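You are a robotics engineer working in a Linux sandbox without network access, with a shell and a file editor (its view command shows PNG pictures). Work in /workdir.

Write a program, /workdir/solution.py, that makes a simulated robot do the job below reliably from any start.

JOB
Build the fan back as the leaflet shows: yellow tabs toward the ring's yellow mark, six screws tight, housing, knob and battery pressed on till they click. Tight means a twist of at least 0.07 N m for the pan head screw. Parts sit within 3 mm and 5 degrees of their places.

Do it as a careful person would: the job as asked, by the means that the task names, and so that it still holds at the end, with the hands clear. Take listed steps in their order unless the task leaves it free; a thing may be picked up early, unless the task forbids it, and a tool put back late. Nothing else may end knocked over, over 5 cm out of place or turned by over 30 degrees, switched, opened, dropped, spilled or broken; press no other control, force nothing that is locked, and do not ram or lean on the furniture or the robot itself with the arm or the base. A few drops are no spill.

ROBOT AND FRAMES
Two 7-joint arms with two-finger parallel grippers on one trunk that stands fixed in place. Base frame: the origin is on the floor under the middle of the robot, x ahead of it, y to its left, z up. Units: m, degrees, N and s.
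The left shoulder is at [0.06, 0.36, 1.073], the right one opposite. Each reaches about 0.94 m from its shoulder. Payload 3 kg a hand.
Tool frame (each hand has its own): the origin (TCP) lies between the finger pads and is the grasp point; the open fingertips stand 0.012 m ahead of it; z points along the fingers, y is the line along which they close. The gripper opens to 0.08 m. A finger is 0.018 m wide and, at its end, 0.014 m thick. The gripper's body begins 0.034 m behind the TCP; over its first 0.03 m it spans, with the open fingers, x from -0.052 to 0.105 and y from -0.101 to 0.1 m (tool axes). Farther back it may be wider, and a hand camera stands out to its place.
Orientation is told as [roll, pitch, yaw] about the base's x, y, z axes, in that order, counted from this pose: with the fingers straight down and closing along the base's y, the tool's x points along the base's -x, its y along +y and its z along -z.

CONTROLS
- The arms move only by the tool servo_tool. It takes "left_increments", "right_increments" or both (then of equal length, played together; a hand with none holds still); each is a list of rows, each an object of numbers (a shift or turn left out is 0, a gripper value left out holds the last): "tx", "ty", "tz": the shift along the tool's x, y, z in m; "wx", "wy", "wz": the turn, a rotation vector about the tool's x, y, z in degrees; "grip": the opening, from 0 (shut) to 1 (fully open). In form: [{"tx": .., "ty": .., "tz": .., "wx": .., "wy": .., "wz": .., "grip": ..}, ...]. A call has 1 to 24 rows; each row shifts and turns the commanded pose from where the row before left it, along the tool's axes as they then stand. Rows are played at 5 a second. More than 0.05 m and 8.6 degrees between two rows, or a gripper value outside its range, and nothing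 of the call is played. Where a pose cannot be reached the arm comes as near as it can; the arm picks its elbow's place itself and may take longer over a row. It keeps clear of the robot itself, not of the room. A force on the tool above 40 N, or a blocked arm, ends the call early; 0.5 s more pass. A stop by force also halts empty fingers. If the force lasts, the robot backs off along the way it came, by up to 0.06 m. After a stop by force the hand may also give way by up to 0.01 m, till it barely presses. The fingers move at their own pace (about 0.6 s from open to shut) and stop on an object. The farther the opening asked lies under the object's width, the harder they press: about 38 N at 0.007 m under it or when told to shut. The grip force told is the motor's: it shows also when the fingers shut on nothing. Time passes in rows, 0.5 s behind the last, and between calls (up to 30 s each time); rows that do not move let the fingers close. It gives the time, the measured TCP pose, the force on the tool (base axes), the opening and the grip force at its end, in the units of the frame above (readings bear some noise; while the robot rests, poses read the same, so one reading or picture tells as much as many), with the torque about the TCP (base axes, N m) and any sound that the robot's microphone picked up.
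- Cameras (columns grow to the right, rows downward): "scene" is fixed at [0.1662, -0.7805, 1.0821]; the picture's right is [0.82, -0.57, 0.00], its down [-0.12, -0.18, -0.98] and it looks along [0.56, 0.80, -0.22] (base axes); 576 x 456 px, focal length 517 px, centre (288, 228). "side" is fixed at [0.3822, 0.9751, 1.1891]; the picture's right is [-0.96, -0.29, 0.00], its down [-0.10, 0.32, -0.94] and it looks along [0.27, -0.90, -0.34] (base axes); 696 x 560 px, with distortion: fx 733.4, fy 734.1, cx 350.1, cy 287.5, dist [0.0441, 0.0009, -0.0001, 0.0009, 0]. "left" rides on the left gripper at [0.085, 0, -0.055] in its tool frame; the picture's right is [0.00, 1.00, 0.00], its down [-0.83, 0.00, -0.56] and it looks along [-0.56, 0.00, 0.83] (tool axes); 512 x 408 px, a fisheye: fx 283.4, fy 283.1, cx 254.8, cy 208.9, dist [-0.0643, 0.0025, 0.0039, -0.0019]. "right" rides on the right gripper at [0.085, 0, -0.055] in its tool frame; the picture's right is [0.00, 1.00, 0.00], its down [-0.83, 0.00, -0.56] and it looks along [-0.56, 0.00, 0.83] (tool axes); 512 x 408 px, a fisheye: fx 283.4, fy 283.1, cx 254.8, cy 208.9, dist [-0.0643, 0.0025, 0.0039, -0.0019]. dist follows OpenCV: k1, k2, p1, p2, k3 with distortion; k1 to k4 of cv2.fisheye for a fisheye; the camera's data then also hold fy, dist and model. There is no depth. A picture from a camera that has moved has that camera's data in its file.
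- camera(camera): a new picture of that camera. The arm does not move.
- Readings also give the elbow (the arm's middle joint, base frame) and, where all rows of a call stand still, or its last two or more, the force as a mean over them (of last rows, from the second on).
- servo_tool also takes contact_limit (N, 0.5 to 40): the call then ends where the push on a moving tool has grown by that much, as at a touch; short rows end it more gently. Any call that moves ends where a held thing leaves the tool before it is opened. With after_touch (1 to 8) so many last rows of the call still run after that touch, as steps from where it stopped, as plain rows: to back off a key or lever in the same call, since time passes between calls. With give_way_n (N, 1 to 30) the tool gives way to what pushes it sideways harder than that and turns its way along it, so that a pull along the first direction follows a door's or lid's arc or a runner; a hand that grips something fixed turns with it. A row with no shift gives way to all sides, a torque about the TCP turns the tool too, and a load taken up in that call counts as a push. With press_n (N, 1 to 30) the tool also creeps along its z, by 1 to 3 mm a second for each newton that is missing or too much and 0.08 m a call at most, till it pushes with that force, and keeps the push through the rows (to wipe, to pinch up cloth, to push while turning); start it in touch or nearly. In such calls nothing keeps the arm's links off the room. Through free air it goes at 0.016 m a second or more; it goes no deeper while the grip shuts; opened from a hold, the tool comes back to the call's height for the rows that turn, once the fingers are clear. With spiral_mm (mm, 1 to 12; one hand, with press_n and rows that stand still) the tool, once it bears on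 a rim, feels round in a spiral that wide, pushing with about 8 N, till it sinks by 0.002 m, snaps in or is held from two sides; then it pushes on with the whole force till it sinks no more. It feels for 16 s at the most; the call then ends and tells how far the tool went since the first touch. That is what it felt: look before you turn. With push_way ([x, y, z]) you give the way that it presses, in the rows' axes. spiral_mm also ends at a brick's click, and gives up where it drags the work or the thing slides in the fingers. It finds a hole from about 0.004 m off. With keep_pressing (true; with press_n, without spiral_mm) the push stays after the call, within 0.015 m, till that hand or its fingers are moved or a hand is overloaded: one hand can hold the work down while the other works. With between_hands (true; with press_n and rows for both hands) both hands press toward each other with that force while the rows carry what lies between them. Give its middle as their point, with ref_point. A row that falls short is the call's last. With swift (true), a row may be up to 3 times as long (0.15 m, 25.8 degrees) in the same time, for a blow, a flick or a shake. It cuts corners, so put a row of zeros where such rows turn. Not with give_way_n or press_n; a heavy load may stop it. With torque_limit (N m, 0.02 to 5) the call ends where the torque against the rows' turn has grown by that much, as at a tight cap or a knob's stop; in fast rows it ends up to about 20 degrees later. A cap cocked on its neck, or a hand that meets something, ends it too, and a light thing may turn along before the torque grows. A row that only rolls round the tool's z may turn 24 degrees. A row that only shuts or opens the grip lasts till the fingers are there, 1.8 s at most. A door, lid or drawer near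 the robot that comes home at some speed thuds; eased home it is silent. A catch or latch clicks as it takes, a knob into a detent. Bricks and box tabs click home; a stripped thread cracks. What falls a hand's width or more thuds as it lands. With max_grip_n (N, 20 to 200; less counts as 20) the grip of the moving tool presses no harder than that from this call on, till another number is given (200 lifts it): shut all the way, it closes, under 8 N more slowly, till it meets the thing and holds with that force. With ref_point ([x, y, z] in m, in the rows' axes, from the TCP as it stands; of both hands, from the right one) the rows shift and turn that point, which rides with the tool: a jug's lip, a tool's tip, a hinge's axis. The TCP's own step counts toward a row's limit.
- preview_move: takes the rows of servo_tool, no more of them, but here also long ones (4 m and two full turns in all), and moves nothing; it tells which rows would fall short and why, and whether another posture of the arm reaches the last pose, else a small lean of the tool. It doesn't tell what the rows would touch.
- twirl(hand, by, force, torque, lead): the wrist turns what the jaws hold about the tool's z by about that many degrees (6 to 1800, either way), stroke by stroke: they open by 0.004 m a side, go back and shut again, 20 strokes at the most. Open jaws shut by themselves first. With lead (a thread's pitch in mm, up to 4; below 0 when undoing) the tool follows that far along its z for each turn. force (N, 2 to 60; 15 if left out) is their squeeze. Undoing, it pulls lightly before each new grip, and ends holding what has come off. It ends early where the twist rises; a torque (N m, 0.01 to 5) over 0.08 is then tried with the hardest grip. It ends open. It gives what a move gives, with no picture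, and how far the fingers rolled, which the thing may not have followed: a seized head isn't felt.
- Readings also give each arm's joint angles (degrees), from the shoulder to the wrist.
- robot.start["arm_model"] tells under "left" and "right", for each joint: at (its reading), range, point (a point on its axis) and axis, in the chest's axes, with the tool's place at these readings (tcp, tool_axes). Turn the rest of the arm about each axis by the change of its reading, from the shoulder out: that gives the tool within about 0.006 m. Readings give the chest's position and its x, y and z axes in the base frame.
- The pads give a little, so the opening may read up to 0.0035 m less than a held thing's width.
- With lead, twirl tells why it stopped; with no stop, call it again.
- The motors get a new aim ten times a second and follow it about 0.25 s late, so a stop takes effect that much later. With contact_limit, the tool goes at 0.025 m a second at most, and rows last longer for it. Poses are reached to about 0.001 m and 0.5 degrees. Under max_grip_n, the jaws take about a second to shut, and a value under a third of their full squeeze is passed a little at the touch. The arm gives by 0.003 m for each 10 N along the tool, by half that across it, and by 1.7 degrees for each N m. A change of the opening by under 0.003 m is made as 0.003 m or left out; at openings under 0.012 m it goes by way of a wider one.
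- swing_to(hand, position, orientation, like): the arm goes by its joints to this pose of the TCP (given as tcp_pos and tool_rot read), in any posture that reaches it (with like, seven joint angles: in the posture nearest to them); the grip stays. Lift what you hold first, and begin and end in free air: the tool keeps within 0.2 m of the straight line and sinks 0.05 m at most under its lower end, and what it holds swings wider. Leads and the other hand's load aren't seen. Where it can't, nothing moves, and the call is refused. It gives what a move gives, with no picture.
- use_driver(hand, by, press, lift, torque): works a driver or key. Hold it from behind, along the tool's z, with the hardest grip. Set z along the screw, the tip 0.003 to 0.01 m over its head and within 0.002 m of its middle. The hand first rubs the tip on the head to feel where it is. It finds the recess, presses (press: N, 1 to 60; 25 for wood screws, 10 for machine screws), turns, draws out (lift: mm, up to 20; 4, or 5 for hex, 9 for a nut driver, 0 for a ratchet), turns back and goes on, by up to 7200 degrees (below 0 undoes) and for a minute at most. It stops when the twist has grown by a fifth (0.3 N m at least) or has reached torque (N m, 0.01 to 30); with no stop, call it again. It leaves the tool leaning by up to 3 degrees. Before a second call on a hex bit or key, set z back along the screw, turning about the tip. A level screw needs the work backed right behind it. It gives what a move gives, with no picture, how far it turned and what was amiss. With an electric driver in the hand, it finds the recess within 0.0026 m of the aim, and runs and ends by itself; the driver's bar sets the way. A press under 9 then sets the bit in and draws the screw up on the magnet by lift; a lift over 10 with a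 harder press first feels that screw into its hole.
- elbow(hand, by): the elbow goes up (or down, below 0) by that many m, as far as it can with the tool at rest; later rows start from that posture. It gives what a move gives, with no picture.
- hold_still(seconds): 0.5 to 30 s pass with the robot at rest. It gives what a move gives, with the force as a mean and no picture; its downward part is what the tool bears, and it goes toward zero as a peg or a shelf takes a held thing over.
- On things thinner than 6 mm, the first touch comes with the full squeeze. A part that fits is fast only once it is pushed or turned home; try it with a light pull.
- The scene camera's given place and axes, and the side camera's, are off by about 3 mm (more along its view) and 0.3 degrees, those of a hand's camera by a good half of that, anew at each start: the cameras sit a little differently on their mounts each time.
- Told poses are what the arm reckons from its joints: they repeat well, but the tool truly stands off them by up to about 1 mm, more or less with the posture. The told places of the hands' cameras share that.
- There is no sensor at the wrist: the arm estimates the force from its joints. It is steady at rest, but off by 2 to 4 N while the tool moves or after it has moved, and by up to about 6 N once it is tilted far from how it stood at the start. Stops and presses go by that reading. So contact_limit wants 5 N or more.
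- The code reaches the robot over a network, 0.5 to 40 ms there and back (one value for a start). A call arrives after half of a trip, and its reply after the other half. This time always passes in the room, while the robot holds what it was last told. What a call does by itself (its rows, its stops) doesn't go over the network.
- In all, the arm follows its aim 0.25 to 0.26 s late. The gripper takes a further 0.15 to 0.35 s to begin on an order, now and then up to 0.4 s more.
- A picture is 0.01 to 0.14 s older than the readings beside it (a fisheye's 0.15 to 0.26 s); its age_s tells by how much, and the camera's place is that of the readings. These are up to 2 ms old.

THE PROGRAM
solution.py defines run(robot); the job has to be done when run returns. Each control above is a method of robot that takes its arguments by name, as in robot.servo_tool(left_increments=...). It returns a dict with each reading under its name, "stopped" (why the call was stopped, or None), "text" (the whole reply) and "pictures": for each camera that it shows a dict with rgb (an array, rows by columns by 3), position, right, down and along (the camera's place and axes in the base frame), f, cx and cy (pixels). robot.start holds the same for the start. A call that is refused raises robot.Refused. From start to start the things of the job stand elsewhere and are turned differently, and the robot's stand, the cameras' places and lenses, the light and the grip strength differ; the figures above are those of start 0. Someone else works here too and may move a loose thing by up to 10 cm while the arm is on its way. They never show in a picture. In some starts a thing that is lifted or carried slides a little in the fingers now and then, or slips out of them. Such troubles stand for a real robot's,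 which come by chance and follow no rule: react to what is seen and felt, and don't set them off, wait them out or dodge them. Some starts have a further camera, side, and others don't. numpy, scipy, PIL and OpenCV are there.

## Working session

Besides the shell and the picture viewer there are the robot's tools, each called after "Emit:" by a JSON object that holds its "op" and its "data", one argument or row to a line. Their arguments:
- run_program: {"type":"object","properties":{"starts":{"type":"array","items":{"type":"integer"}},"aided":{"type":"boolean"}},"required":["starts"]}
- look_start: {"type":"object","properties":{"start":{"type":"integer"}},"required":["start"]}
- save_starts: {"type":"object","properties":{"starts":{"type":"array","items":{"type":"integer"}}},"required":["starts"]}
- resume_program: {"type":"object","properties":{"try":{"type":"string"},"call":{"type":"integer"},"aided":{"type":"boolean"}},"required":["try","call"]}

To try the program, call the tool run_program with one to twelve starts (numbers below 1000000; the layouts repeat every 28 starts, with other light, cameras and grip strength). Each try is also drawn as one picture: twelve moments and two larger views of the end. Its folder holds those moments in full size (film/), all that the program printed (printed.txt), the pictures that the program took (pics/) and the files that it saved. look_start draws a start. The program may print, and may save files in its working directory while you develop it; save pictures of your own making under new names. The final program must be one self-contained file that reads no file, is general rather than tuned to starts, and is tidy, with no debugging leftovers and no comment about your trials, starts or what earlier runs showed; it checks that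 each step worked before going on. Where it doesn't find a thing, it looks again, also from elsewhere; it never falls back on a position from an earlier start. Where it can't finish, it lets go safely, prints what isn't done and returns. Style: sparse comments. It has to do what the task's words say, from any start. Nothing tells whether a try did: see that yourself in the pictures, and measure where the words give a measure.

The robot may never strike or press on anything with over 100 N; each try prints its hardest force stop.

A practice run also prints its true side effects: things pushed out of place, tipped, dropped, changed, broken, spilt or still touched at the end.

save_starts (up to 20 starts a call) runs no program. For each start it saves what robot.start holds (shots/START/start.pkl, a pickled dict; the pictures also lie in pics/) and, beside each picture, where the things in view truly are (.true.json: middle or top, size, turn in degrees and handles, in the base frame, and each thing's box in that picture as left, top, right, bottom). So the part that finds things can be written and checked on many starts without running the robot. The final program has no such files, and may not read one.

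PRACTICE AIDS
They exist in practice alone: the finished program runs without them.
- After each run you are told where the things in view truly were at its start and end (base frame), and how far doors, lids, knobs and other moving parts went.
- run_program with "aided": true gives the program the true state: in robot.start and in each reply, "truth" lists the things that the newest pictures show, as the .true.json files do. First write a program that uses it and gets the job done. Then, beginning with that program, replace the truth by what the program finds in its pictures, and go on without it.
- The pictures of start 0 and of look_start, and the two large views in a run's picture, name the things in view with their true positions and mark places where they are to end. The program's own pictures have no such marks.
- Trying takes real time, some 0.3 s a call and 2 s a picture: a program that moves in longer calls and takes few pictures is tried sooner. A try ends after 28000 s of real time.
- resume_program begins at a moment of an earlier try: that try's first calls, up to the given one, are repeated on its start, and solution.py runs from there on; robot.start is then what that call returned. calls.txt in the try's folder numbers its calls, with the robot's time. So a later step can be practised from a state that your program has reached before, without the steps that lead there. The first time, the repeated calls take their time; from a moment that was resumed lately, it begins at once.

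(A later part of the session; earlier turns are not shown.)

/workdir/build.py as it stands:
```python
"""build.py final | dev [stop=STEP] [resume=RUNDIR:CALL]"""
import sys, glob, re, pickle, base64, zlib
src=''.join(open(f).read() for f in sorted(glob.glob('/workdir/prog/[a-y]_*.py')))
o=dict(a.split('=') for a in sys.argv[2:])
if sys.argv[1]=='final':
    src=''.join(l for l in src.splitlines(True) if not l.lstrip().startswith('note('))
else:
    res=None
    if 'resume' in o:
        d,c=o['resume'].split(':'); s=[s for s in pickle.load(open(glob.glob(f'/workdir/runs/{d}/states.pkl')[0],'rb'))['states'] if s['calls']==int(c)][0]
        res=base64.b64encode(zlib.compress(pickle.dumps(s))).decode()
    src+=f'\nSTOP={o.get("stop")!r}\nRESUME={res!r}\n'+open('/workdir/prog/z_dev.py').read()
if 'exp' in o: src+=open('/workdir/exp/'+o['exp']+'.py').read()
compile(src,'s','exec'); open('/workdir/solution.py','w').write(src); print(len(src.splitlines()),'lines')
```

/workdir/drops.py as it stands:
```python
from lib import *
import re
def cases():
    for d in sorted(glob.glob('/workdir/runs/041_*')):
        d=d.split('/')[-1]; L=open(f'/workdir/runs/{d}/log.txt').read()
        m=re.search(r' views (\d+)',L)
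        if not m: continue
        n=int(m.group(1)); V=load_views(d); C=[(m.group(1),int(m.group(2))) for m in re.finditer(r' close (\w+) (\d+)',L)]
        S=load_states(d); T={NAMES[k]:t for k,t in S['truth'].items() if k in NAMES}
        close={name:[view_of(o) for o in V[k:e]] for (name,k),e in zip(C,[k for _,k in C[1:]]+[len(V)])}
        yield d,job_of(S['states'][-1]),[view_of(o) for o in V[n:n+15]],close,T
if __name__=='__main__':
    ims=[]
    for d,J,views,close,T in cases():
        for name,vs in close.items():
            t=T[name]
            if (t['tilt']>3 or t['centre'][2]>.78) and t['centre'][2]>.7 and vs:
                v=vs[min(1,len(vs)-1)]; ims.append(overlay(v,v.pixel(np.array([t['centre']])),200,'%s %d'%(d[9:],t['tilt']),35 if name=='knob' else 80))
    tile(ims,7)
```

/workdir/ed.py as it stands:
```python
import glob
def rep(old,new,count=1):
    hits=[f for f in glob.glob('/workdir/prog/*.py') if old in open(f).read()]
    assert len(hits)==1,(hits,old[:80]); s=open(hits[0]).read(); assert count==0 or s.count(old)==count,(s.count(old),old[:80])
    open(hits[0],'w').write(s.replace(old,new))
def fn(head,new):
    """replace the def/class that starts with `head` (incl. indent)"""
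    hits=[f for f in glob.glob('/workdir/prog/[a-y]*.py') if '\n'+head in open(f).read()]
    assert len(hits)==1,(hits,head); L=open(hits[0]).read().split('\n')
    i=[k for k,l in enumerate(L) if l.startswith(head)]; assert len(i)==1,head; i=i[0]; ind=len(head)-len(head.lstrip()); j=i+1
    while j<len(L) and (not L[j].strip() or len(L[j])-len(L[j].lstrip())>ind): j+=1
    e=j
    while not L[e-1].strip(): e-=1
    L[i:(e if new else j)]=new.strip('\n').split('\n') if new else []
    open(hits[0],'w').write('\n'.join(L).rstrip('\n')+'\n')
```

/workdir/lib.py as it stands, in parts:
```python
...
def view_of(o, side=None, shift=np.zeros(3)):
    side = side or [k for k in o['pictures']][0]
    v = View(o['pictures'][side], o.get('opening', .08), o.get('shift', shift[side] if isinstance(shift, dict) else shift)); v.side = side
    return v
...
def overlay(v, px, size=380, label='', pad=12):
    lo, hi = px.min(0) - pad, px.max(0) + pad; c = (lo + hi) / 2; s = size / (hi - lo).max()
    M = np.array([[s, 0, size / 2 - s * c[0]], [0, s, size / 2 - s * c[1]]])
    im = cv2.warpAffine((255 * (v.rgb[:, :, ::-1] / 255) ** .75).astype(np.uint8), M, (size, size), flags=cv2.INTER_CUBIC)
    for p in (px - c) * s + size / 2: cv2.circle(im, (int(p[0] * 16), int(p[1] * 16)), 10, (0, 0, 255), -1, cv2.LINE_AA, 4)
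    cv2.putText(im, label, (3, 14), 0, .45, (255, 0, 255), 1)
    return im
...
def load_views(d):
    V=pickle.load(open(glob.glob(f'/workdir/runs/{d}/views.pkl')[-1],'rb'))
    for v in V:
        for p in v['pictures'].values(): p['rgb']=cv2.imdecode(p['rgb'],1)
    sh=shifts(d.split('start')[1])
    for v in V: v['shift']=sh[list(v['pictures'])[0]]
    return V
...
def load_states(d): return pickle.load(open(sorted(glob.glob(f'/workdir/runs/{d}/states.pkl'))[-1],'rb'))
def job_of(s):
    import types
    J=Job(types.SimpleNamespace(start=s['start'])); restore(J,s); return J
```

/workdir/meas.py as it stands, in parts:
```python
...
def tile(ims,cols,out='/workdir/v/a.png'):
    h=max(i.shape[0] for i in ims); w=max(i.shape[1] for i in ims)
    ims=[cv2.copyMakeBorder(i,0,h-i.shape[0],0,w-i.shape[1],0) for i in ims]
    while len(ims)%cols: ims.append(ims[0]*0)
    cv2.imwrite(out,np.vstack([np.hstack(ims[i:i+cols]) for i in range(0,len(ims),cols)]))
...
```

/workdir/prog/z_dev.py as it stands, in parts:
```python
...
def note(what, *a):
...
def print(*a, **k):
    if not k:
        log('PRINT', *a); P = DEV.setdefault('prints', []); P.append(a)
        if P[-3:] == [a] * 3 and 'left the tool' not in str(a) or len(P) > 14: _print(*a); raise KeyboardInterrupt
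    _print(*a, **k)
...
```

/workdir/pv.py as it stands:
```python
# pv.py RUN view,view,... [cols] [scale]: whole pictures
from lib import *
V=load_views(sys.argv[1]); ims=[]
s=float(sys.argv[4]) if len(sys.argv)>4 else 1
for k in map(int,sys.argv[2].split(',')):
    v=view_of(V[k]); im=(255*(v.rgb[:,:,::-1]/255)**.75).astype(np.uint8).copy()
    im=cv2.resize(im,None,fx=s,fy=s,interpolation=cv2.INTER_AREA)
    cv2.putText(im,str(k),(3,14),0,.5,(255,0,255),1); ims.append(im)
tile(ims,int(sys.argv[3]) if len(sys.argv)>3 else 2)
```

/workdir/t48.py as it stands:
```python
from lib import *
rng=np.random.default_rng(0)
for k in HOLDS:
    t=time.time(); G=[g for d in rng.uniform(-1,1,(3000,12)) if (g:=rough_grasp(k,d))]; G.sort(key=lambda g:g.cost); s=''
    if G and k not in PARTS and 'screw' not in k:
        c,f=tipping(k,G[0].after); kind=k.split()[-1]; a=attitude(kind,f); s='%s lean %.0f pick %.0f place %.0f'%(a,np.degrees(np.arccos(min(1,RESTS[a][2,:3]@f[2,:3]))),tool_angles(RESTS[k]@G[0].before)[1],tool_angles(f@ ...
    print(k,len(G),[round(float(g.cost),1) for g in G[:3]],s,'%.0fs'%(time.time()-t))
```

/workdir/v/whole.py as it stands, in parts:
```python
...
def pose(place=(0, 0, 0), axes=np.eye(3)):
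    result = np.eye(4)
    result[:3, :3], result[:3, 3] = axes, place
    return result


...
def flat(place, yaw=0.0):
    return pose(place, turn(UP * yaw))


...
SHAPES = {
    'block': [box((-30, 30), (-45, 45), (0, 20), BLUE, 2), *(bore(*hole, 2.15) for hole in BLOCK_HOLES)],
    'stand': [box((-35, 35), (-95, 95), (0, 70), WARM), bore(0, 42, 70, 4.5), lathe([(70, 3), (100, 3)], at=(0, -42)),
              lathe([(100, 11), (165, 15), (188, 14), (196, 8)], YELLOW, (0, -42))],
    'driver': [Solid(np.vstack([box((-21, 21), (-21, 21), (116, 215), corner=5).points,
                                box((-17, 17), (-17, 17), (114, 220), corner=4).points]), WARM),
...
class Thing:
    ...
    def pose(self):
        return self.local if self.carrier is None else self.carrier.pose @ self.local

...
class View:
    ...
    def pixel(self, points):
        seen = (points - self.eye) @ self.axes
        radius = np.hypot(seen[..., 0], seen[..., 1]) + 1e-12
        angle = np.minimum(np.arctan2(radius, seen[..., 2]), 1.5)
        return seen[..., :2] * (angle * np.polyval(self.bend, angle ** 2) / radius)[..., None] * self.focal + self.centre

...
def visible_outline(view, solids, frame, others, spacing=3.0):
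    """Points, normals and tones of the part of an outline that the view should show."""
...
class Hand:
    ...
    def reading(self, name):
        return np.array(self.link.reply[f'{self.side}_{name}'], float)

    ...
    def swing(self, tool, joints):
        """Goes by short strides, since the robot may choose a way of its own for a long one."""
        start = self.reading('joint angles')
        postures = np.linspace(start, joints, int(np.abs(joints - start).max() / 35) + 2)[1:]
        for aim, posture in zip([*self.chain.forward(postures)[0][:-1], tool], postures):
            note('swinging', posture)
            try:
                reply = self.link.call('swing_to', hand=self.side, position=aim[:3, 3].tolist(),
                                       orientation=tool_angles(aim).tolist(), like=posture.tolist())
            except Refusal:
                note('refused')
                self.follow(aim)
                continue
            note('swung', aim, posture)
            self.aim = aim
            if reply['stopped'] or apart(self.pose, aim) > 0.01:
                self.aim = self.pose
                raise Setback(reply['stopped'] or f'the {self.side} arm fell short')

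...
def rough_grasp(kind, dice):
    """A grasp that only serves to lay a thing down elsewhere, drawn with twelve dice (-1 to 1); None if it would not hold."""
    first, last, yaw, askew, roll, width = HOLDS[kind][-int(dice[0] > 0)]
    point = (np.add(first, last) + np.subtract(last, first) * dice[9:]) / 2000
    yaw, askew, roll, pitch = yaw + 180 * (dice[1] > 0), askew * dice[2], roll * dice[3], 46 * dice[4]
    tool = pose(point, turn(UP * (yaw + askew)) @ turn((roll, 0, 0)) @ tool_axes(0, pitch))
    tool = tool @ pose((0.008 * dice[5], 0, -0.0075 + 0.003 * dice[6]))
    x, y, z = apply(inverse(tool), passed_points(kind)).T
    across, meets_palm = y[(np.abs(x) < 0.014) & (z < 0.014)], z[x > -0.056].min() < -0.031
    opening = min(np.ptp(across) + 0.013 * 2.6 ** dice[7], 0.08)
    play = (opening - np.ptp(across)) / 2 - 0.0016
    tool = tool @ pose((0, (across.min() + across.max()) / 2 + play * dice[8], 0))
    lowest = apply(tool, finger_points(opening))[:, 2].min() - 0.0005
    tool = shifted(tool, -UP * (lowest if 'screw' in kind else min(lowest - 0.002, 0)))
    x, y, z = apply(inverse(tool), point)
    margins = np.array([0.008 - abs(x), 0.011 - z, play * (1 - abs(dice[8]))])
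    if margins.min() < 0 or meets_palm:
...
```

```bash
cd /workdir && export OMP_NUM_THREADS=1 OPENBLAS_NUM_THREADS=1 && python - <<'E'
from ed import *
rep("y[(np.abs(x) < 0.014) & (z < 0.014)]","y[(np.abs(x) < 0.014) & (np.abs(y) < 0.065) & (z < 0.014)]")
E
python t48.py | grep handle; cat > t49.py <<'E'
from drops import *
rng=np.random.default_rng(0); ims=[]
for d,J,views,close,T in cases():
    if d[9:]!='3': continue
    for name in ('housing','knob'):
        c=np.array(T[name]['centre']); print(name,c,J['jig'].place,list(J.things))
        for v in close[name]: ims.append(overlay(v,v.pixel(c[None]),250,'',90))
tile(ims,6)
E
python t49.py
```

```text
handle 2785 [0.3, 0.6, 0.6]  0s
prone handle 2986 [3.5, 3.6, 4.3] handle lean 30 pick -46 place 46 1s
supine handle 1401 [1.9, 1.9, 2.0] handle lean 15 pick -30 place 46 1s
housing [ 0.739 -0.053  0.869] [ 0.754488   -0.00182945  0.75      ] ['ring', 'jig', 'stand', 'driver', 'block', 'guard', 'battery', 'backdrop']
knob [ 0.75  -0.062  0.887] [ 0.754488   -0.00182945  0.75      ] ['ring', 'jig', 'stand', 'driver', 'block', 'guard', 'battery', 'backdrop']
```

View /workdir/v/a.png

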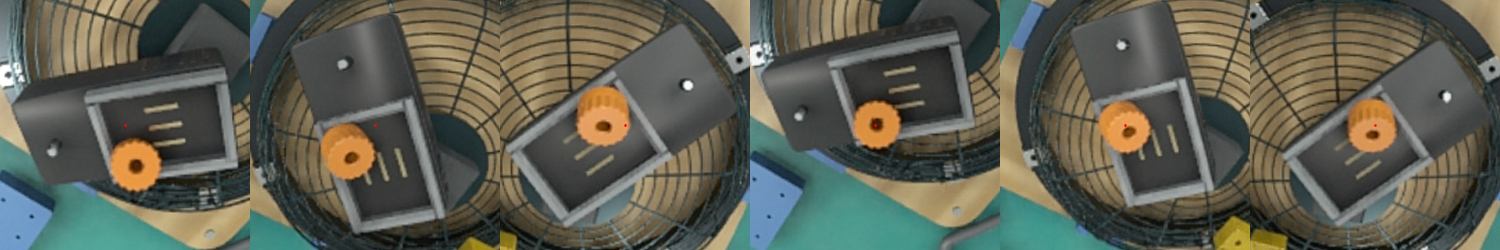

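```bash
cd /workdir && sed -n '462,470p' runs/042_start13/calls.txt | cut -c1-260; grep -c refused runs/0[34]*/log.txt | grep -v ":0"; grep -h "out of reach" runs/0{37,38,39,40,41}*/log.txt | cut -c1-200 | head
```

```text
462 654.8 s swing_to
463 657.1 s swing_to
464 659.2 s swing_to
465 660.6 s swing_to
466 661.7 s servo_tool
467 662.4 s servo_tool
468 663.4 s servo_tool
469 664.8 s swing_to
470 667.0 s swing_to
runs/035_start92/log.txt:3
runs/036_start92/log.txt:4
runs/039_start10/log.txt:3
runs/041_start1/log.txt:3
runs/041_start3/log.txt:3
runs/042_start13/log.txt:3
128 170    ! right hand out of reach, approached as far as the arm can: row 2 (row 2: the arm is stretched; short by 0.016 m and 1.0 degrees)
206 281    ! right hand out of reach, approached as far as the arm can: row 2 (row 2: the arm is stretched; short by 0.021 m and 2.0 degrees)
281 388    ! right hand out of reach, approached as far as the arm can: row 1 (row 1: the arm is stretched; short by 0.015 m and 4.0 degrees)
304 399    ! right hand out of reach, approached as far as the arm can: row 1 (row 1: the arm is stretched; short by 0.024 m and 7.0 degrees)
307 402    ! right hand out of reach, approached as far as the arm can: row 1 (row 1: the arm is stretched; short by 0.026 m and 5.0 degrees)
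311 406    ! right hand out of reach, approached as far as the arm can: row 1 (row 1: the arm is stretched; short by 0.024 m and 7.0 degrees)
269 366    ! right hand out of reach, approached as far as the arm can: row 2 (row 2: the arm is stretched; short by 0.008 m and 1.0 degrees)
275 376    ! right hand out of reach, approached as far as the arm can: row 2 (row 2: the arm is stretched; short by 0.023 m and 2.0 degrees)
279 380    ! right hand out of reach, approached as far as the arm can: row 1 (row 1: the arm is stretched; short by 0.022 m and 7.0 degrees)
```

```bash
cd /workdir && python - <<'E'
from ed import *
rep("                note('refused')\n","                note('refused', sys.exc_info()[1], self.reading('joint angles').round(), posture.round(), joints.round())\n")
E
python build.py dev exp=tumble
```

```text
2287 lines
```

Emit:
{"op": "run_program", "data": {
  "starts": [2,13,19,10],
  "aided": true
}}

```text
start 2: the program ran to its end; ended at 1124 s after 724 calls; force stops 0; side effects: none; picture: runs/043_start2/film.png
truly, at the start (base frame, m): domed wire guard middle [0.604, 0.462, 0.787], turned -51.0 degrees; short carry handle middle [0.706, -0.098, 0.773], turned -94.0 degrees; pan head screw middle [0.637, -0.151, 0.753], turned -16.0 degrees; pan head screw middle [0.403, -0.112, 0.754], turned 26.0 degrees; pan head screw middle [0.456, -0.176, 0.754], turned -32.0 degrees; pan head screw middle [0.657, -0.34, 0.754], turned 94.0 degrees; pan head screw middle [0.624, -0.212, 0.753], turned -116.0 degrees; control housing middle [0.593, -0.279, 0.766], turned -171.0 degrees; ribbed speed knob middle [0.487, -0.099, 0.758], turned -105.0 degrees; small battery middle [0.456, -0.263, 0.772], turned -66.0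 degrees; electric cross screwdriver middle [0.729, -0.233, 0.909], turned -90.0 degrees; cross screwdriver middle [0.73, -0.316, 0.851], turned -90.0 degrees; way bar (green end pushed in: it drives in; red: o middle [0.724, -0.233, 0.858], slid to 0.005 (shut -0.005, open 0.005); electric cross screwdriver shaft middle [0.73, -0.233, 0.805], turned to -0.0 degrees (shut 0.0, open 360.0); rim ring middle [0.605, 0.1, 0.778], turned -90.0 degrees; leaflet middle [0.943, 0.038, 0.883], turned -94.0 degrees
truly, at the end (base frame, m): domed wire guard middle [0.605, 0.098, 0.822], turned -90.0 degrees; short carry handle middle [0.605, 0.179, 0.878], turned -90.0 degrees; pan head screw middle [0.637, -0.151, 0.753], turned -16.0 degrees; pan head screw middle [0.403, -0.112, 0.754], turned 26.0 degrees; pan head screw middle [0.788, -0.058, 0.754], turned 135.0 degrees; pan head screw middle [0.456, -0.176, 0.754], turned -32.0 degrees; pan head screw middle [0.657, -0.34, 0.754], turned 94.0 degrees; pan head screw middle [0.624, -0.212, 0.753], turned -116.0 degrees; control housing middle [0.556, 0.377, 0.766], turned 103.0 degrees; ribbed speed knob middle [0.487, -0.099, 0.758], turned -105.0 degrees; small battery middle [0.456, -0.263, 0.772], turned -66.0 degrees; rim ring middle [0.605, 0.099, 0.778], turned -90.0 degrees
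truly, parts that move: way bar (green end pushed in: it drives in; red: o slides from -5 (shut) to 5 (open) mm: 5 at the start, 5 to 5 on the way, 5 at the end; electric cross screwdriver shaft turns from 0 (shut) to 360 (open) degrees: -0 at the start, -0 to -0 on the way, -0 at the end
drop: test drop
drop: test drop
drop: test drop

start 13: the program ran to its end; ended at 706 s after 490 calls; force stops 0; side effects: none; picture: runs/043_start13/film.png
truly, at the start (base frame, m): domed wire guard middle [0.799, 0.456, 0.787], turned -74.0 degrees; short carry handle middle [0.892, -0.088, 0.773], turned 78.0 degrees; pan head screw middle [0.605, -0.087, 0.754], turned 9.0 degrees; pan head screw middle [0.584, -0.173, 0.754], turned -95.0 degrees; pan head screw middle [0.643, -0.113, 0.754], turned -123.0 degrees; pan head screw middle [0.586, -0.254, 0.754], turned 122.0 degrees; control housing middle [0.771, -0.273, 0.766], turned -95.0 degrees; ribbed speed knob middle [0.671, -0.208, 0.758], turned -102.0 degrees; small battery middle [0.647, -0.405, 0.772], turned 100.0 degrees; rim ring middle [0.755, 0.1, 0.778], turned -90.0 degrees; electric cross screwdriver middle [0.879, -0.233, 0.909], turned -90.0 degrees; cross screwdriver middle [0.88, -0.316, 0.851], turned -90.0 degrees; way bar (green end pushed in: it drives in; red: o middle [0.874, -0.233, 0.858], slid to 0.005 (shut -0.005, open 0.005)
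truly, at the end (base frame, m): domed wire guard middle [0.753, 0.098, 0.822], turned -90.0 degrees; short carry handle middle [0.948, -0.132, 0.76], turned -49.0 degrees; pan head screw middle [0.807, -0.127, 0.754], turned -54.0 degrees; pan head screw middle [0.605, -0.087, 0.754], turned 9.0 degrees; pan head screw middle [0.584, -0.173, 0.754], turned -95.0 degrees; pan head screw middle [0.643, -0.113, 0.754], turned -123.0 degrees; pan head screw middle [0.586, -0.254, 0.754], turned 122.0 degrees; pan head screw middle [0.795, -0.092, 0.754], turned 8.0 degrees; control housing middle [0.771, -0.273, 0.766], turned -95.0 degrees; ribbed speed knob middle [0.671, -0.208, 0.758], turned -102.0 degrees; small battery middle [0.647, -0.405, 0.772], turned 100.0 degrees
truly, parts that move: way bar (green end pushed in: it drives in; red: o slides from -5 (shut) to 5 (open) mm: 5 at the start, 5 to 5 on the way, 5 at the end; electric cross screwdriver shaft turns from 0 (shut) to 360 (open) degrees: -0 at the start, -0 to -0 on the way, -0 at the end
drop: test drop
drop: test drop
drop: there is no way for the right arm
drop: there is no way for the right arm
drop: there is no way for the right arm

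start 19: the program ran to its end; ended at 802 s after 575 calls; force stops 0; side effects: none; picture: runs/043_start19/film.png
truly, at the start (base frame, m): domed wire guard middle [0.694, 0.422, 0.787], turned -127.0 degrees; short carry handle middle [0.791, -0.124, 0.773], turned -90.0 degrees; pan head screw middle [0.771, -0.072, 0.754], turned -125.0 degrees; pan head screw middle [0.585, -0.272, 0.754], turned -163.0 degrees; pan head screw middle [0.617, -0.177, 0.754], turned -84.0 degrees; pan head screw middle [0.766, -0.177, 0.754], turned -73.0 degrees; pan head screw middle [0.869, -0.08, 0.754], turned 125.0 degrees; control housing middle [0.719, -0.263, 0.766], turned -84.0 degrees; ribbed speed knob middle [0.529, -0.226, 0.758], turned -112.0 degrees; small battery middle [0.598, -0.342, 0.772], turned -92.0 degrees; electric cross screwdriver middle [0.829, -0.233, 0.909], turned -90.0 degrees; cross screwdriver middle [0.83, -0.316, 0.851], turned -90.0 degrees; rim ring middle [0.705, 0.1, 0.778], turned -90.0 degrees; way bar (green end pushed in: it drives in; red: o middle [0.824, -0.233, 0.858], slid to 0.005 (shut -0.005, open 0.005); electric cross screwdriver shaft middle [0.83, -0.233, 0.805], turned to -0.0 degrees (shut 0.0, open 360.0)
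truly, at the end (base frame, m): domed wire guard middle [0.704, 0.099, 0.822], turned -90.0 degrees; short carry handle middle [0.748, -0.13, 0.771], turned 143.0 degrees; pan head screw middle [0.796, -0.083, 0.753], turned -65.0 degrees; pan head screw middle [0.585, -0.272, 0.754], turned -163.0 degrees; pan head screw middle [0.617, -0.177, 0.754], turned -84.0 degrees; pan head screw middle [0.825, -0.074, 0.753], turned 109.0 degrees; pan head screw middle [0.765, -0.178, 0.753], turned -135.0 degrees; pan head screw middle [0.869, -0.08, 0.754], turned 125.0 degrees; control housing middle [0.719, -0.263, 0.766], turned -84.0 degrees; ribbed speed knob middle [0.529, -0.226, 0.758], turned -112.0 degrees; small battery middle [0.598, -0.342, 0.772], turned -92.0 degrees; way bar (green end pushed in: it drives in; red: o middle [0.824, -0.233, 0.858], slid to 0.005 (shut -0.005, open 0.005); electric cross screwdriver middle [0.829, -0.233, 0.909], turned -90.0 degrees; electric cross screwdriver shaft middle [0.83, -0.233, 0.805], turned to -0.0 degrees (shut 0.0, open 360.0); cross screwdriver middle [0.83, -0.316, 0.851], turned -90.0 degrees; rim ring middle [0.704, 0.099, 0.778], turned -90.0 degrees
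truly, parts that move: way bar (green end pushed in: it drives in; red: o slides from -5 (shut) to 5 (open) mm: 5 at the start, 5 to 5 on the way, 5 at the end; electric cross screwdriver shaft turns from 0 (shut) to 360 (open) degrees: -0 at the start, -0 to -0 on the way, -0 at the end
drop: test drop
drop: test drop
drop: a screw is not to be seen
drop: a screw is not to be seen
drop: a screw is not to be seen

start 10: the program ran to its end; ended at 1632 s after 1084 calls; force stops 0; side effects: none; picture: runs/043_start10/film.png
truly, at the start (base frame, m): domed wire guard middle [0.838, 0.415, 0.787], turned -93.0 degrees; short carry handle middle [0.868, -0.133, 0.773], turned 149.0 degrees; pan head screw middle [0.629, -0.147, 0.754], turned -7.0 degrees; pan head screw middle [0.644, -0.097, 0.754], turned 90.0 degrees; pan head screw middle [0.645, -0.216, 0.753], turned -158.0 degrees; pan head screw middle [0.835, -0.232, 0.754], turned -154.0 degrees; pan head screw middle [0.692, -0.21, 0.754], turned -131.0 degrees; pan head screw middle [0.713, -0.271, 0.754], turned -170.0 degrees; control housing middle [0.796, -0.36, 0.766], turned 167.0 degrees; ribbed speed knob middle [0.756, -0.267, 0.758], turned -104.0 degrees; small battery middle [0.696, -0.144, 0.772], turned -94.0 degrees; rim ring middle [0.805, 0.1, 0.778], turned -90.0 degrees
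truly, at the end (base frame, m): domed wire guard middle [0.806, 0.101, 0.822], turned -90.0 degrees; short carry handle middle [0.806, 0.181, 0.878], turned -90.0 degrees; pan head screw middle [0.629, -0.147, 0.754], turned -7.0 degrees; pan head screw middle [0.644, -0.097, 0.754], turned 90.0 degrees; pan head screw middle [0.645, -0.216, 0.753], turned -158.0 degrees; pan head screw middle [0.835, -0.231, 0.754], turned 122.0 degrees; pan head screw middle [0.692, -0.21, 0.754], turned -131.0 degrees; pan head screw middle [0.713, -0.271, 0.754], turned -170.0 degrees; control housing middle [0.823, -0.231, 0.772], turned 70.0 degrees; ribbed speed knob middle [0.739, -0.244, 0.758], turned -90.0 degrees; small battery middle [0.696, -0.144, 0.772], turned -94.0 degrees; way bar (green end pushed in: it drives in; red: o middle [0.924, -0.233, 0.858], slid to 0.005 (shut -0.005, open 0.005); electric cross screwdriver middle [0.929, -0.233, 0.909], turned -90.0 degrees; electric cross screwdriver shaft middle [0.93, -0.233, 0.805], turned to -0.0 degrees (shut 0.0, open 360.0); cross screwdriver middle [0.93, -0.316, 0.851], turned -90.0 degrees; rim ring middle [0.806, 0.1, 0.778], turned -90.0 degrees
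truly, parts that move: way bar (green end pushed in: it drives in; red: o slides from -5 (shut) to 5 (open) mm: 5 at the start, 5 to 5 on the way, 5 at the end; electric cross screwdriver shaft turns from 0 (shut) to 360 (open) degrees: -0 at the start, -0 to -0 on the way, -0 at the end
drop: test drop
drop: the grasp on the handle failed
drop: test drop
mount: no grasp suits the handle
mount: the handle is not where it was laid
drop: test drop
drop: a screw is not to be seen
drop: a screw is not to be seen
drop: a screw is not to be seen
```

```bash
cd /workdir && for s in 2 13 19 10; do echo == $s; ./lg 043_start$s 225 | grep -v "see screw\|swung\|slow sw\|STEP\|route via\|see guard\|see ring" | cut -c1-170 | head -42; done; grep refused runs/043*/log.txt | cut -c1-420 | head -4
```

```text
== 2
227 gripped w 11.6 z -.1 err [1.4 .8 1.1] yaw .4 tilt 2
230 held handle v39 .62 moved 0 [0 -.1 .8] .1 err [1.2 .4 .1] yaw .4 tilt 2
233 drop handle True .08
234 ! heard: thud
236 PRINT drop: test drop
332 examined supine handle v55 [712.8 -52.7 781.8] tilt 95 err [-2.7 .1 -2.9] yaw -73.9 tilt 83 [(0.6 'sup' .58) (0.58 'sup' .54) (0.33 'pro' .54)]
332 plan supine handle [712.8 -52.7 781.8] right 5.4 detour [-6 -14 174]
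337 see handle v58 .62 [-.6 2.6 0] .2 err [-2 -2.5 -2.9] yaw -74.1 tilt 83 [.92 .84 .62]
342 gripped w 16.2 z .1 err [1.9 -.5 -3.1] yaw -78.8 tilt 83
355 brought [-.2 .2 7.8] F [2 0 4] w 16.2 err [-3.1 2.8 -.2] yaw 1.4 tilt 23 [0 46 -30]
356 sunk [.2 .1 1] F [2 0 5] w 16.2 err [-3.5 2.9 .6] yaw 1.4 tilt 23 
372 examined supine handle v59 [572.1 -396.1 768.5] tilt 91 err [-1.7 3.4 -.1] yaw .7 tilt 91 [(0.98 'sup' .64) (0.97 'sup' .6) (0.65 'pro' .55)]
372 plan supine handle [572.1 -396.1 768.5] right 2.1 detour [0 -23 -28]
378 see handle v62 .53 [-1.8 1.5 0] .7 err [.2 2.1 -.1] tilt 91 
388 gripped w 16.2 z -.1 err [-3.8 2.4 .1] yaw 19.4 tilt 91
404 brought [.3 -.6 8.7] F [0 -2 0] w 16.2 err [.6 1.3 3.2] yaw -.1 tilt 22 [0 46 -120]
405 sunk [.5 -.4 -1.1] F [0 -2 -1] w 16.2 err [1.4 1.1 3] yaw -.1 tilt 22 
421 examined supine handle v63 [585.1 -391 768.5] tilt 91 err [1.4 1.7 -.1] yaw -.2 tilt 91 [(1.1 'sup' .67) (1.01 'sup' .61) (0.49 'pro' .53)]
421 plan housing [593.7 -279.8 750] left 4.1 detour [4 14 -176]
430 see housing v66 .73 [.1 1.9 0] 0 err [-.7 -1 -.5] yaw -.1 
435 gripped w 55.7 z .5 err [.6 .8 0] yaw 2.2 
444 brought [0 .3 7.8] F [1 0 0] w 55.7 err [.3 -.9 -.3] yaw 2 tilt 3 [0 14 0]
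445 sunk [0 -.2 1.8] F [0 1 1] w 55.7 err [.3 -.4 -.3] yaw 2 tilt 3 
447 plan supine handle [585.1 -391 768.5] right 3 detour [0 41 54]
455 see handle v67 .57 [.8 .5 0] 2 err [1.3 .7 -.1] yaw -2.2 tilt 91 
461 gripped w 15.9 z 0 err [3.2 3.7 -.2] yaw -2.1 tilt 91
474 brought [-.4 .8 8] F [0 0 4] w 15.9 err [-.7 1.3 4.6] yaw -.1 tilt 18 [0 -32 150]
475 sunk [.4 .5 -2.5] F [1 0 4] w 15.9 err [-1.5 1.4 4] yaw -.2 tilt 18 
496 examined supine handle v68 [569.9 -290.2 768.5] tilt 91 err [-1.3 2.3 -.1] yaw .2 tilt 91 [(1.11 'sup' .67) (0.98 'sup' .6) (0.67 'pro' .56)]
496 plan supine handle [569.9 -290.2 768.5] right 2.7 detour [-1 -22 -29]
503 see handle v71 .55 [-.2 .3 0] -2.7 err [-1.6 1.1 -.1] yaw 2.9 tilt 91 
510 gripped w 16.8 z -.6 err [-3.8 1.6 -.1] yaw 43.2 tilt 91
519 brought [-.2 -.3 8.3] F [-3 -2 4] w 16.8 err [-.1 -1.7 3.3] yaw -.9 tilt 24 [0 46 60]
520 sunk [-.4 -.3 -4] F [-3 -3 8] w 16.8 err [-.8 -.9 3.6] tilt 24 
537 examined supine handle v72 [576.4 -302 768.5] tilt 91 err [-1.7 -1.2 -.1] yaw .5 tilt 91 [(1.15 'sup' .67) (1.04 'sup' .61) (0.75 'pro' .57)]
537 plan supine handle [576.4 -302 768.5] right 2.3 detour [0 -22 58]
541 see handle v75 .57 [.6 -2.5 0] .2 err [-2.4 1.3 -.1] yaw .3 tilt 91 
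550 gripped w 16.2 z .1 err [-3 -3.3 -.7] yaw -34.5 tilt 91
559 brought [.1 -.3 8.3] F [0 -3 1] w 16.2 err [1.6 -1.9 2.5] yaw 1 tilt 24 [0 46 150]
560 sunk [-.4 0 .7] F [0 -4 2] w 16.2 err [1 -1.3 3.1] yaw .9 tilt 24 
578 examined supine handle v76 [586.7 -302.2 768.5] tilt 91 err [-.1 -.1 -.1] yaw -.2 tilt 91 [(1.2 'sup' .68) (1.15 'sup' .64) (0.58 'pro' .54)]
578 plan supine handle [586.7 -302.2 768.5] right 2.3 detour [-2 -25 155]
== 13
234 see handle v38 .62 [.9 0 0] 0 err [-2.3 0 0] 
240 gripped w 12.2 z .8 err [-1 -1.1 .3] yaw -1.2 tilt 3
243 held handle v39 .63 moved 0 [1.2 -3.5 .8] 2.9 err [-2.2 .9 -.8] yaw -1.2 tilt 3
247 drop handle False .25
248 ! heard: thud
250 PRINT drop: test drop
333 PRINT drop: there is no way for the right arm
410 PRINT drop: there is no way for the right arm
490 PRINT drop: there is no way for the right arm
490 END cpu 99
== 19
227 see handle v38 .61 [.6 -.4 0] 1.1 err [1 -.4 0] yaw -1.1 
235 gripped w 11.8 z .2 err [.5 -2.4 1.8] tilt 6
238 held handle v39 .62 moved 1000 [-1.6 -4.7 1] 6.2 err [1.3 -.1 .9] tilt 6
244 drop handle True .17
247 PRINT drop: test drop
346 examined supine handle v55 [771.3 -127.5 778.1] tilt 100 err [-.9 1.1 -3.1] yaw -32.8 tilt 94 [(0.84 'sup' .62) (0.82 'sup' .58) (0.68 'pro' .56)]
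353 PRINT drop: a screw is not to be seen
454 examined supine handle v74 [770.9 -127 778.9] tilt 100 err [-.5 .8 -3.9] yaw -25.9 tilt 94 [(0.8 'sup' .61) (0.74 'sup' .57) (0.61 'pro' .55)]
465 PRINT drop: a screw is not to be seen
565 examined supine handle v94 [770.4 -127.1 779.7] tilt 101 err [-.1 .9 -4.4] yaw -25.3 tilt 94 [(0.83 'sup' .62) (0.71 'sup' .56) (0.62 'pro' .55)]
575 PRINT drop: a screw is not to be seen
575 END cpu 143
== 10
231 gripped w 0 z 7.4 err [13.4 15.5 -7.3] yaw -4.9 
231 PRINT drop: the grasp on the handle failed
293 examined handle v47 [884.2 -117.8 750] err [-.2 -2.2 0] yaw -.1 tilt 0 [(1.37 'han' .69) (1.14 'han' .69) (0.26 'han' .5)]
297 see handle v50 .71 [-.9 -2 0] -.6 err [.7 -.3 0] yaw .5 [.88 .71 .75]
308 gripped w 11.8 z .3 err [2 -.7 -.3] yaw .8 tilt 1
311 held handle v51 .55 moved 0 [1 -1.3 .8] 2.1 err [1.7 0 -.4] yaw .8 tilt 1
313 drop handle False .38
314 ! heard: thud
316 PRINT drop: test drop
417 examined prone handle v67 [891.6 -197.5 766.6] tilt 122 err [0 .3 .6] yaw -1.2 tilt 125 [(0.96 'pro' .6) (0.91 'pro' .64) (0.68 'sup' .55)]
417 PRINT mount: no grasp suits the handle
512 examined prone handle v85 [891.6 -198 766.6] tilt 122 err [-.2 .4 .6] yaw -.2 tilt 125 [(1 'pro' .61) (0.79 'pro' .62) (0.53 'sup' .54)]
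512 plan prone handle [891.6 -198 766.6] right 6.2 detour [-4 46 147]
519 see handle v88 .62 [1.3 1.4 0] -.1 err [-1.6 -1 .6] yaw -.2 tilt 125 [.55 .53 .38]
526 gripped w 16.6 z 1.1 err [-5.6 .9 2.5] yaw -9.7 tilt 125
537 brought [-.1 .6 8] F [3 1 -1] w 16.3 err [-.8 .5 4.8] yaw 2 tilt 42 [0 -38 120]
538 sunk [0 0 -.7] F [3 0 1] w 16.3 err [-.9 .1 5.5] yaw 2 tilt 42 
558 examined handle v89 [9000 9000 0] err [-8358 -9338 750] yaw 145 tilt 0 []
558 PRINT mount: the handle is not where it was laid
619 examined handle v100 [9000 9000 0] err [-8358 -9338 750] yaw 145 tilt 0 []
619 plan handle [642.4 -337.8 750] right 6.9 detour [5 12 58]
622 see handle v103 .64 [.5 -.7 0] -.2 err [-.9 .5 0] yaw .5 [.59 .57 .39]
627 gripped w 11.8 z .4 err [.5 .1 -.3] yaw -.5 tilt 2
630 held handle v104 .62 moved 0 [-.7 .8 1.4] 1.3 err [.1 .4 -1.7] yaw -.5 tilt 2
641 brought [.4 -.1 8.2] F [0 1 -1] w 11.8 err [-.1 0 -.2] yaw -.1 tilt 2 [5 12 151]
642 sunk [.9 .5 .3] F [1 0 1] w 11.8 err [-.6 -.6 -.3] yaw -.2 tilt 2 
644 plan handle [644.7 -340.9 750] left 6.5 direct [0 42 150]
655 see handle v105 .64 [.4 -.8 0] .1 err [-.2 -.3 0] yaw -.1 
664 gripped w 11.8 z .7 err [.1 .5 -.7] yaw -.1 
667 held handle v106 .68 moved 0 [.5 -.6 -1.2] .4 err [-1.5 1.1 .3] yaw -.1 
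676 brought [-.4 .2 11.9] F [-3 -2 1] w 11.8 err [-1.1 .6 -.9] yaw -.1 [0 42 179]
677 sunk [-.4 .2 3.5] F [-3 -2 2] w 11.8 err [-.1 -.4 -.5] yaw -.1 
678 felt [.9 1.2 0] F [2 0 4] w 12.2 err [-.3 -.3 0] yaw .3 
679 sunk [.2 .8 -.3] F [-1 0 0] w 12.2 err [-.6 .1 .3] yaw .3 
687 see handle v108 .64 [5.3 1.6 0] .9 err [-5.7 -.8 0] 
697 see housing v109 .73 [-1.6 1.2 0] -.2 err [1.2 -1 -.5] 
703 gripped w 56.2 z -.9 err [.7 -.9 1.6] yaw .2 
708 drop housing True .19
709 ! heard: thud
711 PRINT drop: test drop
811 examined housing v125 [827.9 -232.6 755.9] tilt 18 err [-.1 -.3 .4] yaw .4 tilt 13 [(1.56 'hou' .68) (0.3 'hou' .49)]
821 PRINT drop: a screw is not to be seen
```

```bash
cd /workdir && export OMP_NUM_THREADS=1 OPENBLAS_NUM_THREADS=1; ./lg 043_start2 579 | grep -v "see screw\|swung\|slow sw\|route via\|see guard\|see ring" | cut -c1-130 | tail -22; tail -3 runs/043_start2/printed.txt; ./lg 043_start10 215 231 | tail -5;  grep "screws\|see screw\|spots" runs/043_start19/log.txt | tail -14 | cut -c1-200; python pv.py 043_start19 94,95,96 3 .8; cp v/a.png v/b.png; python pv.py 043_start10 89,90,125 3 .8; python -c "
import cv2,numpy as np
cv2.imwrite('v/a.png',np.vstack([cv2.imread(f'v/{k}.png') for k in 'ba']))"
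```

```text
605 sunk [.4 .5 3.6] F [-2 -1 4] w 14.5 err [-2.8 .4 3.5] tilt 23 
622 examined supine handle v80 [578.2 -305.6 768.5] tilt 91 err [-2.7 -.9 -.1] tilt 91 [(1.15 'sup' .67) (1.1 'sup' .62) (0.73 'pr
622 plan supine handle [578.2 -305.6 768.5] right 2.2 detour [0 -29 54]
626 see handle v83 .55 [-.2 -2.1 0] 1 err [-2.8 1.5 -.1] yaw -.9 tilt 91 
633 gripped w 16.2 z -.1 err [-4.5 -4.1 .3] yaw 16.7 tilt 91
643 brought [.4 -.2 7.9] F [1 -4 0] w 16.2 err [.2 -1 5.9] yaw -.3 tilt 17 [0 46 150]
644 sunk [-.4 -.1 -1.6] F [-1 -3 2] w 16.2 err [1 -1.1 5.4] yaw -.3 tilt 17 
662 examined handle v84 [589.3 -295.6 750] err [-.3 -.4 0] yaw .2 tilt 0 [(1.27 'han' .65) (1.02 'han' .65)]
662 plan handle [589.3 -295.6 750] right .3 direct [0 0 46]
665 see handle v87 .67 [-.1 -1 0] -.9 err [-.2 .5 0] yaw 1.1 
670 gripped w 11.6 z .6 err [-.3 .2 -.6] yaw .2 tilt 1
673 held handle v88 .62 moved 0 [-.3 .3 .6] .6 err [-.8 .3 -1.4] yaw .2 tilt 1
686 brought [-.6 -.7 12.4] F [1 -1 1] w 11.6 err [-.4 -.1 -.4] yaw .4 tilt 1 [0 0 180]
687 sunk [-.1 -.1 .8] F [-1 -1 2] w 11.6 err [-.9 .3 -.8] yaw .3 tilt 1 
694 see handle v90 .67 [2.4 .4 0] -.1 err [-3.4 -1 0] yaw .2 
694 STEP drop ('housing',)
706 see housing v91 .70 [.4 -1 0] 1.8 err [-.1 -.6 -.5] yaw .2 
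714 gripped w 56 z .1 err [-1.1 .2 .4] yaw -1.5 
721 drop housing True .16
722 ! heard: thud
724 PRINT drop: test drop
724 END cpu 270
drop: test drop
drop: test drop
drop: test drop
217 route via 1
224 see handle v38 .70 [-1 -.8 0] -.4 err [-.1 .4 0] 
231 gripped w 0 z 7.4 err [13.4 15.5 -7.3] yaw -4.9 
231 PRINT drop: the grasp on the handle failed
454 628   spots []
454 628   spots []
454 628   screws [(0.94, 'l', 618, -175), (0.93, 'l', 867, -80), (0.92, 'l', 824, -74), (0.91, 'l', 586, -270), (0.91, 'l', 796, -81), (0.75, 'l', 768, -169), (0.73, 'l', 742, -80)]
461 650   see screw v77 0.49 [-12.2, -18.9, 0.0] -167.9 err [-7.9, 4.9, -0.5] yaw 0.0 tilt 79 [0.48, 0.49, 0.42]
465 654   see screw v78 0.00 
565 777   spots [47, 27, 45, 20, 58, 54, 73]
565 777   spots []
565 777   spots []
565 777   spots []
565 777   spots []
565 777   spots []
565 777   screws [(0.93, 'l', 869, -81), (0.93, 'l', 586, -269), (0.92, 'l', 617, -175), (0.92, 'l', 824, -72), (0.89, 'l', 796, -82), (0.78, 'l', 766, -170), (0.77, 'l', 766, -171)]
572 800   see screw v97 0.54 [5.5, -8.2, 0.0] 26.8 err [-6.0, 4.7, -0.5] yaw 0.0 tilt 79 [0.54, 0.53, 0.5]
575 802   see screw v98 0.50 [-6.1, -12.8, 0.0] -18.7 err [3.6, 3.0, -0.5] yaw 0.0 tilt 79 [0.49, 0.5, 0.45]
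```

View /workdir/v/a.png

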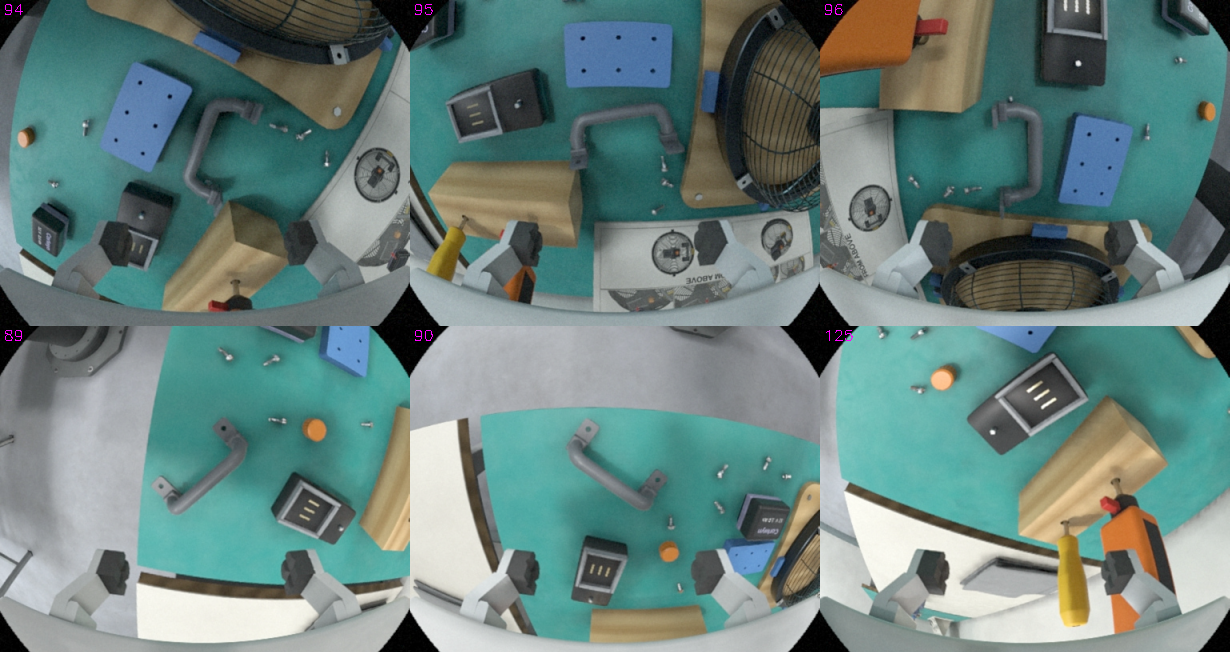

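```bash
cd /workdir && export OMP_NUM_THREADS=1 OPENBLAS_NUM_THREADS=1; cat > t50.py <<'E'
from lib import *
ims=[]
for d,ns in (('043_start10',(89,90,104,108)),('043_start2',(87,88,63,64))):
    V=load_views(d)
    for n in ns:
        v=view_of(V[n]); T=[t for t in V[n]['truth'] if 'handle' in t['name']][0]
        F=flat(T['centre'],T['yaw'])@pose((0,0,-.023))
        if T['tilt']>80:
            J=job_of([e for e in load_states(d)['events'] if e['view']==66][0]); F=J['handle'].pose
        p=visible_outline(v,SHAPES['handle'],F,[],2)[0]; ims.append(overlay(v,v.pixel(p),390,str(n),6))
print({k:T[k] for k in T if k not in('name',)})
tile(ims,4)
E
python t50.py
```

```text
{'centre': [0.599, -0.37, 0.768], 'size': [0.04, 0.112, 0.046], 'yaw': 57.0, 'tilt': 91, 'foot_top_z': [0.748, 0.788]}
```

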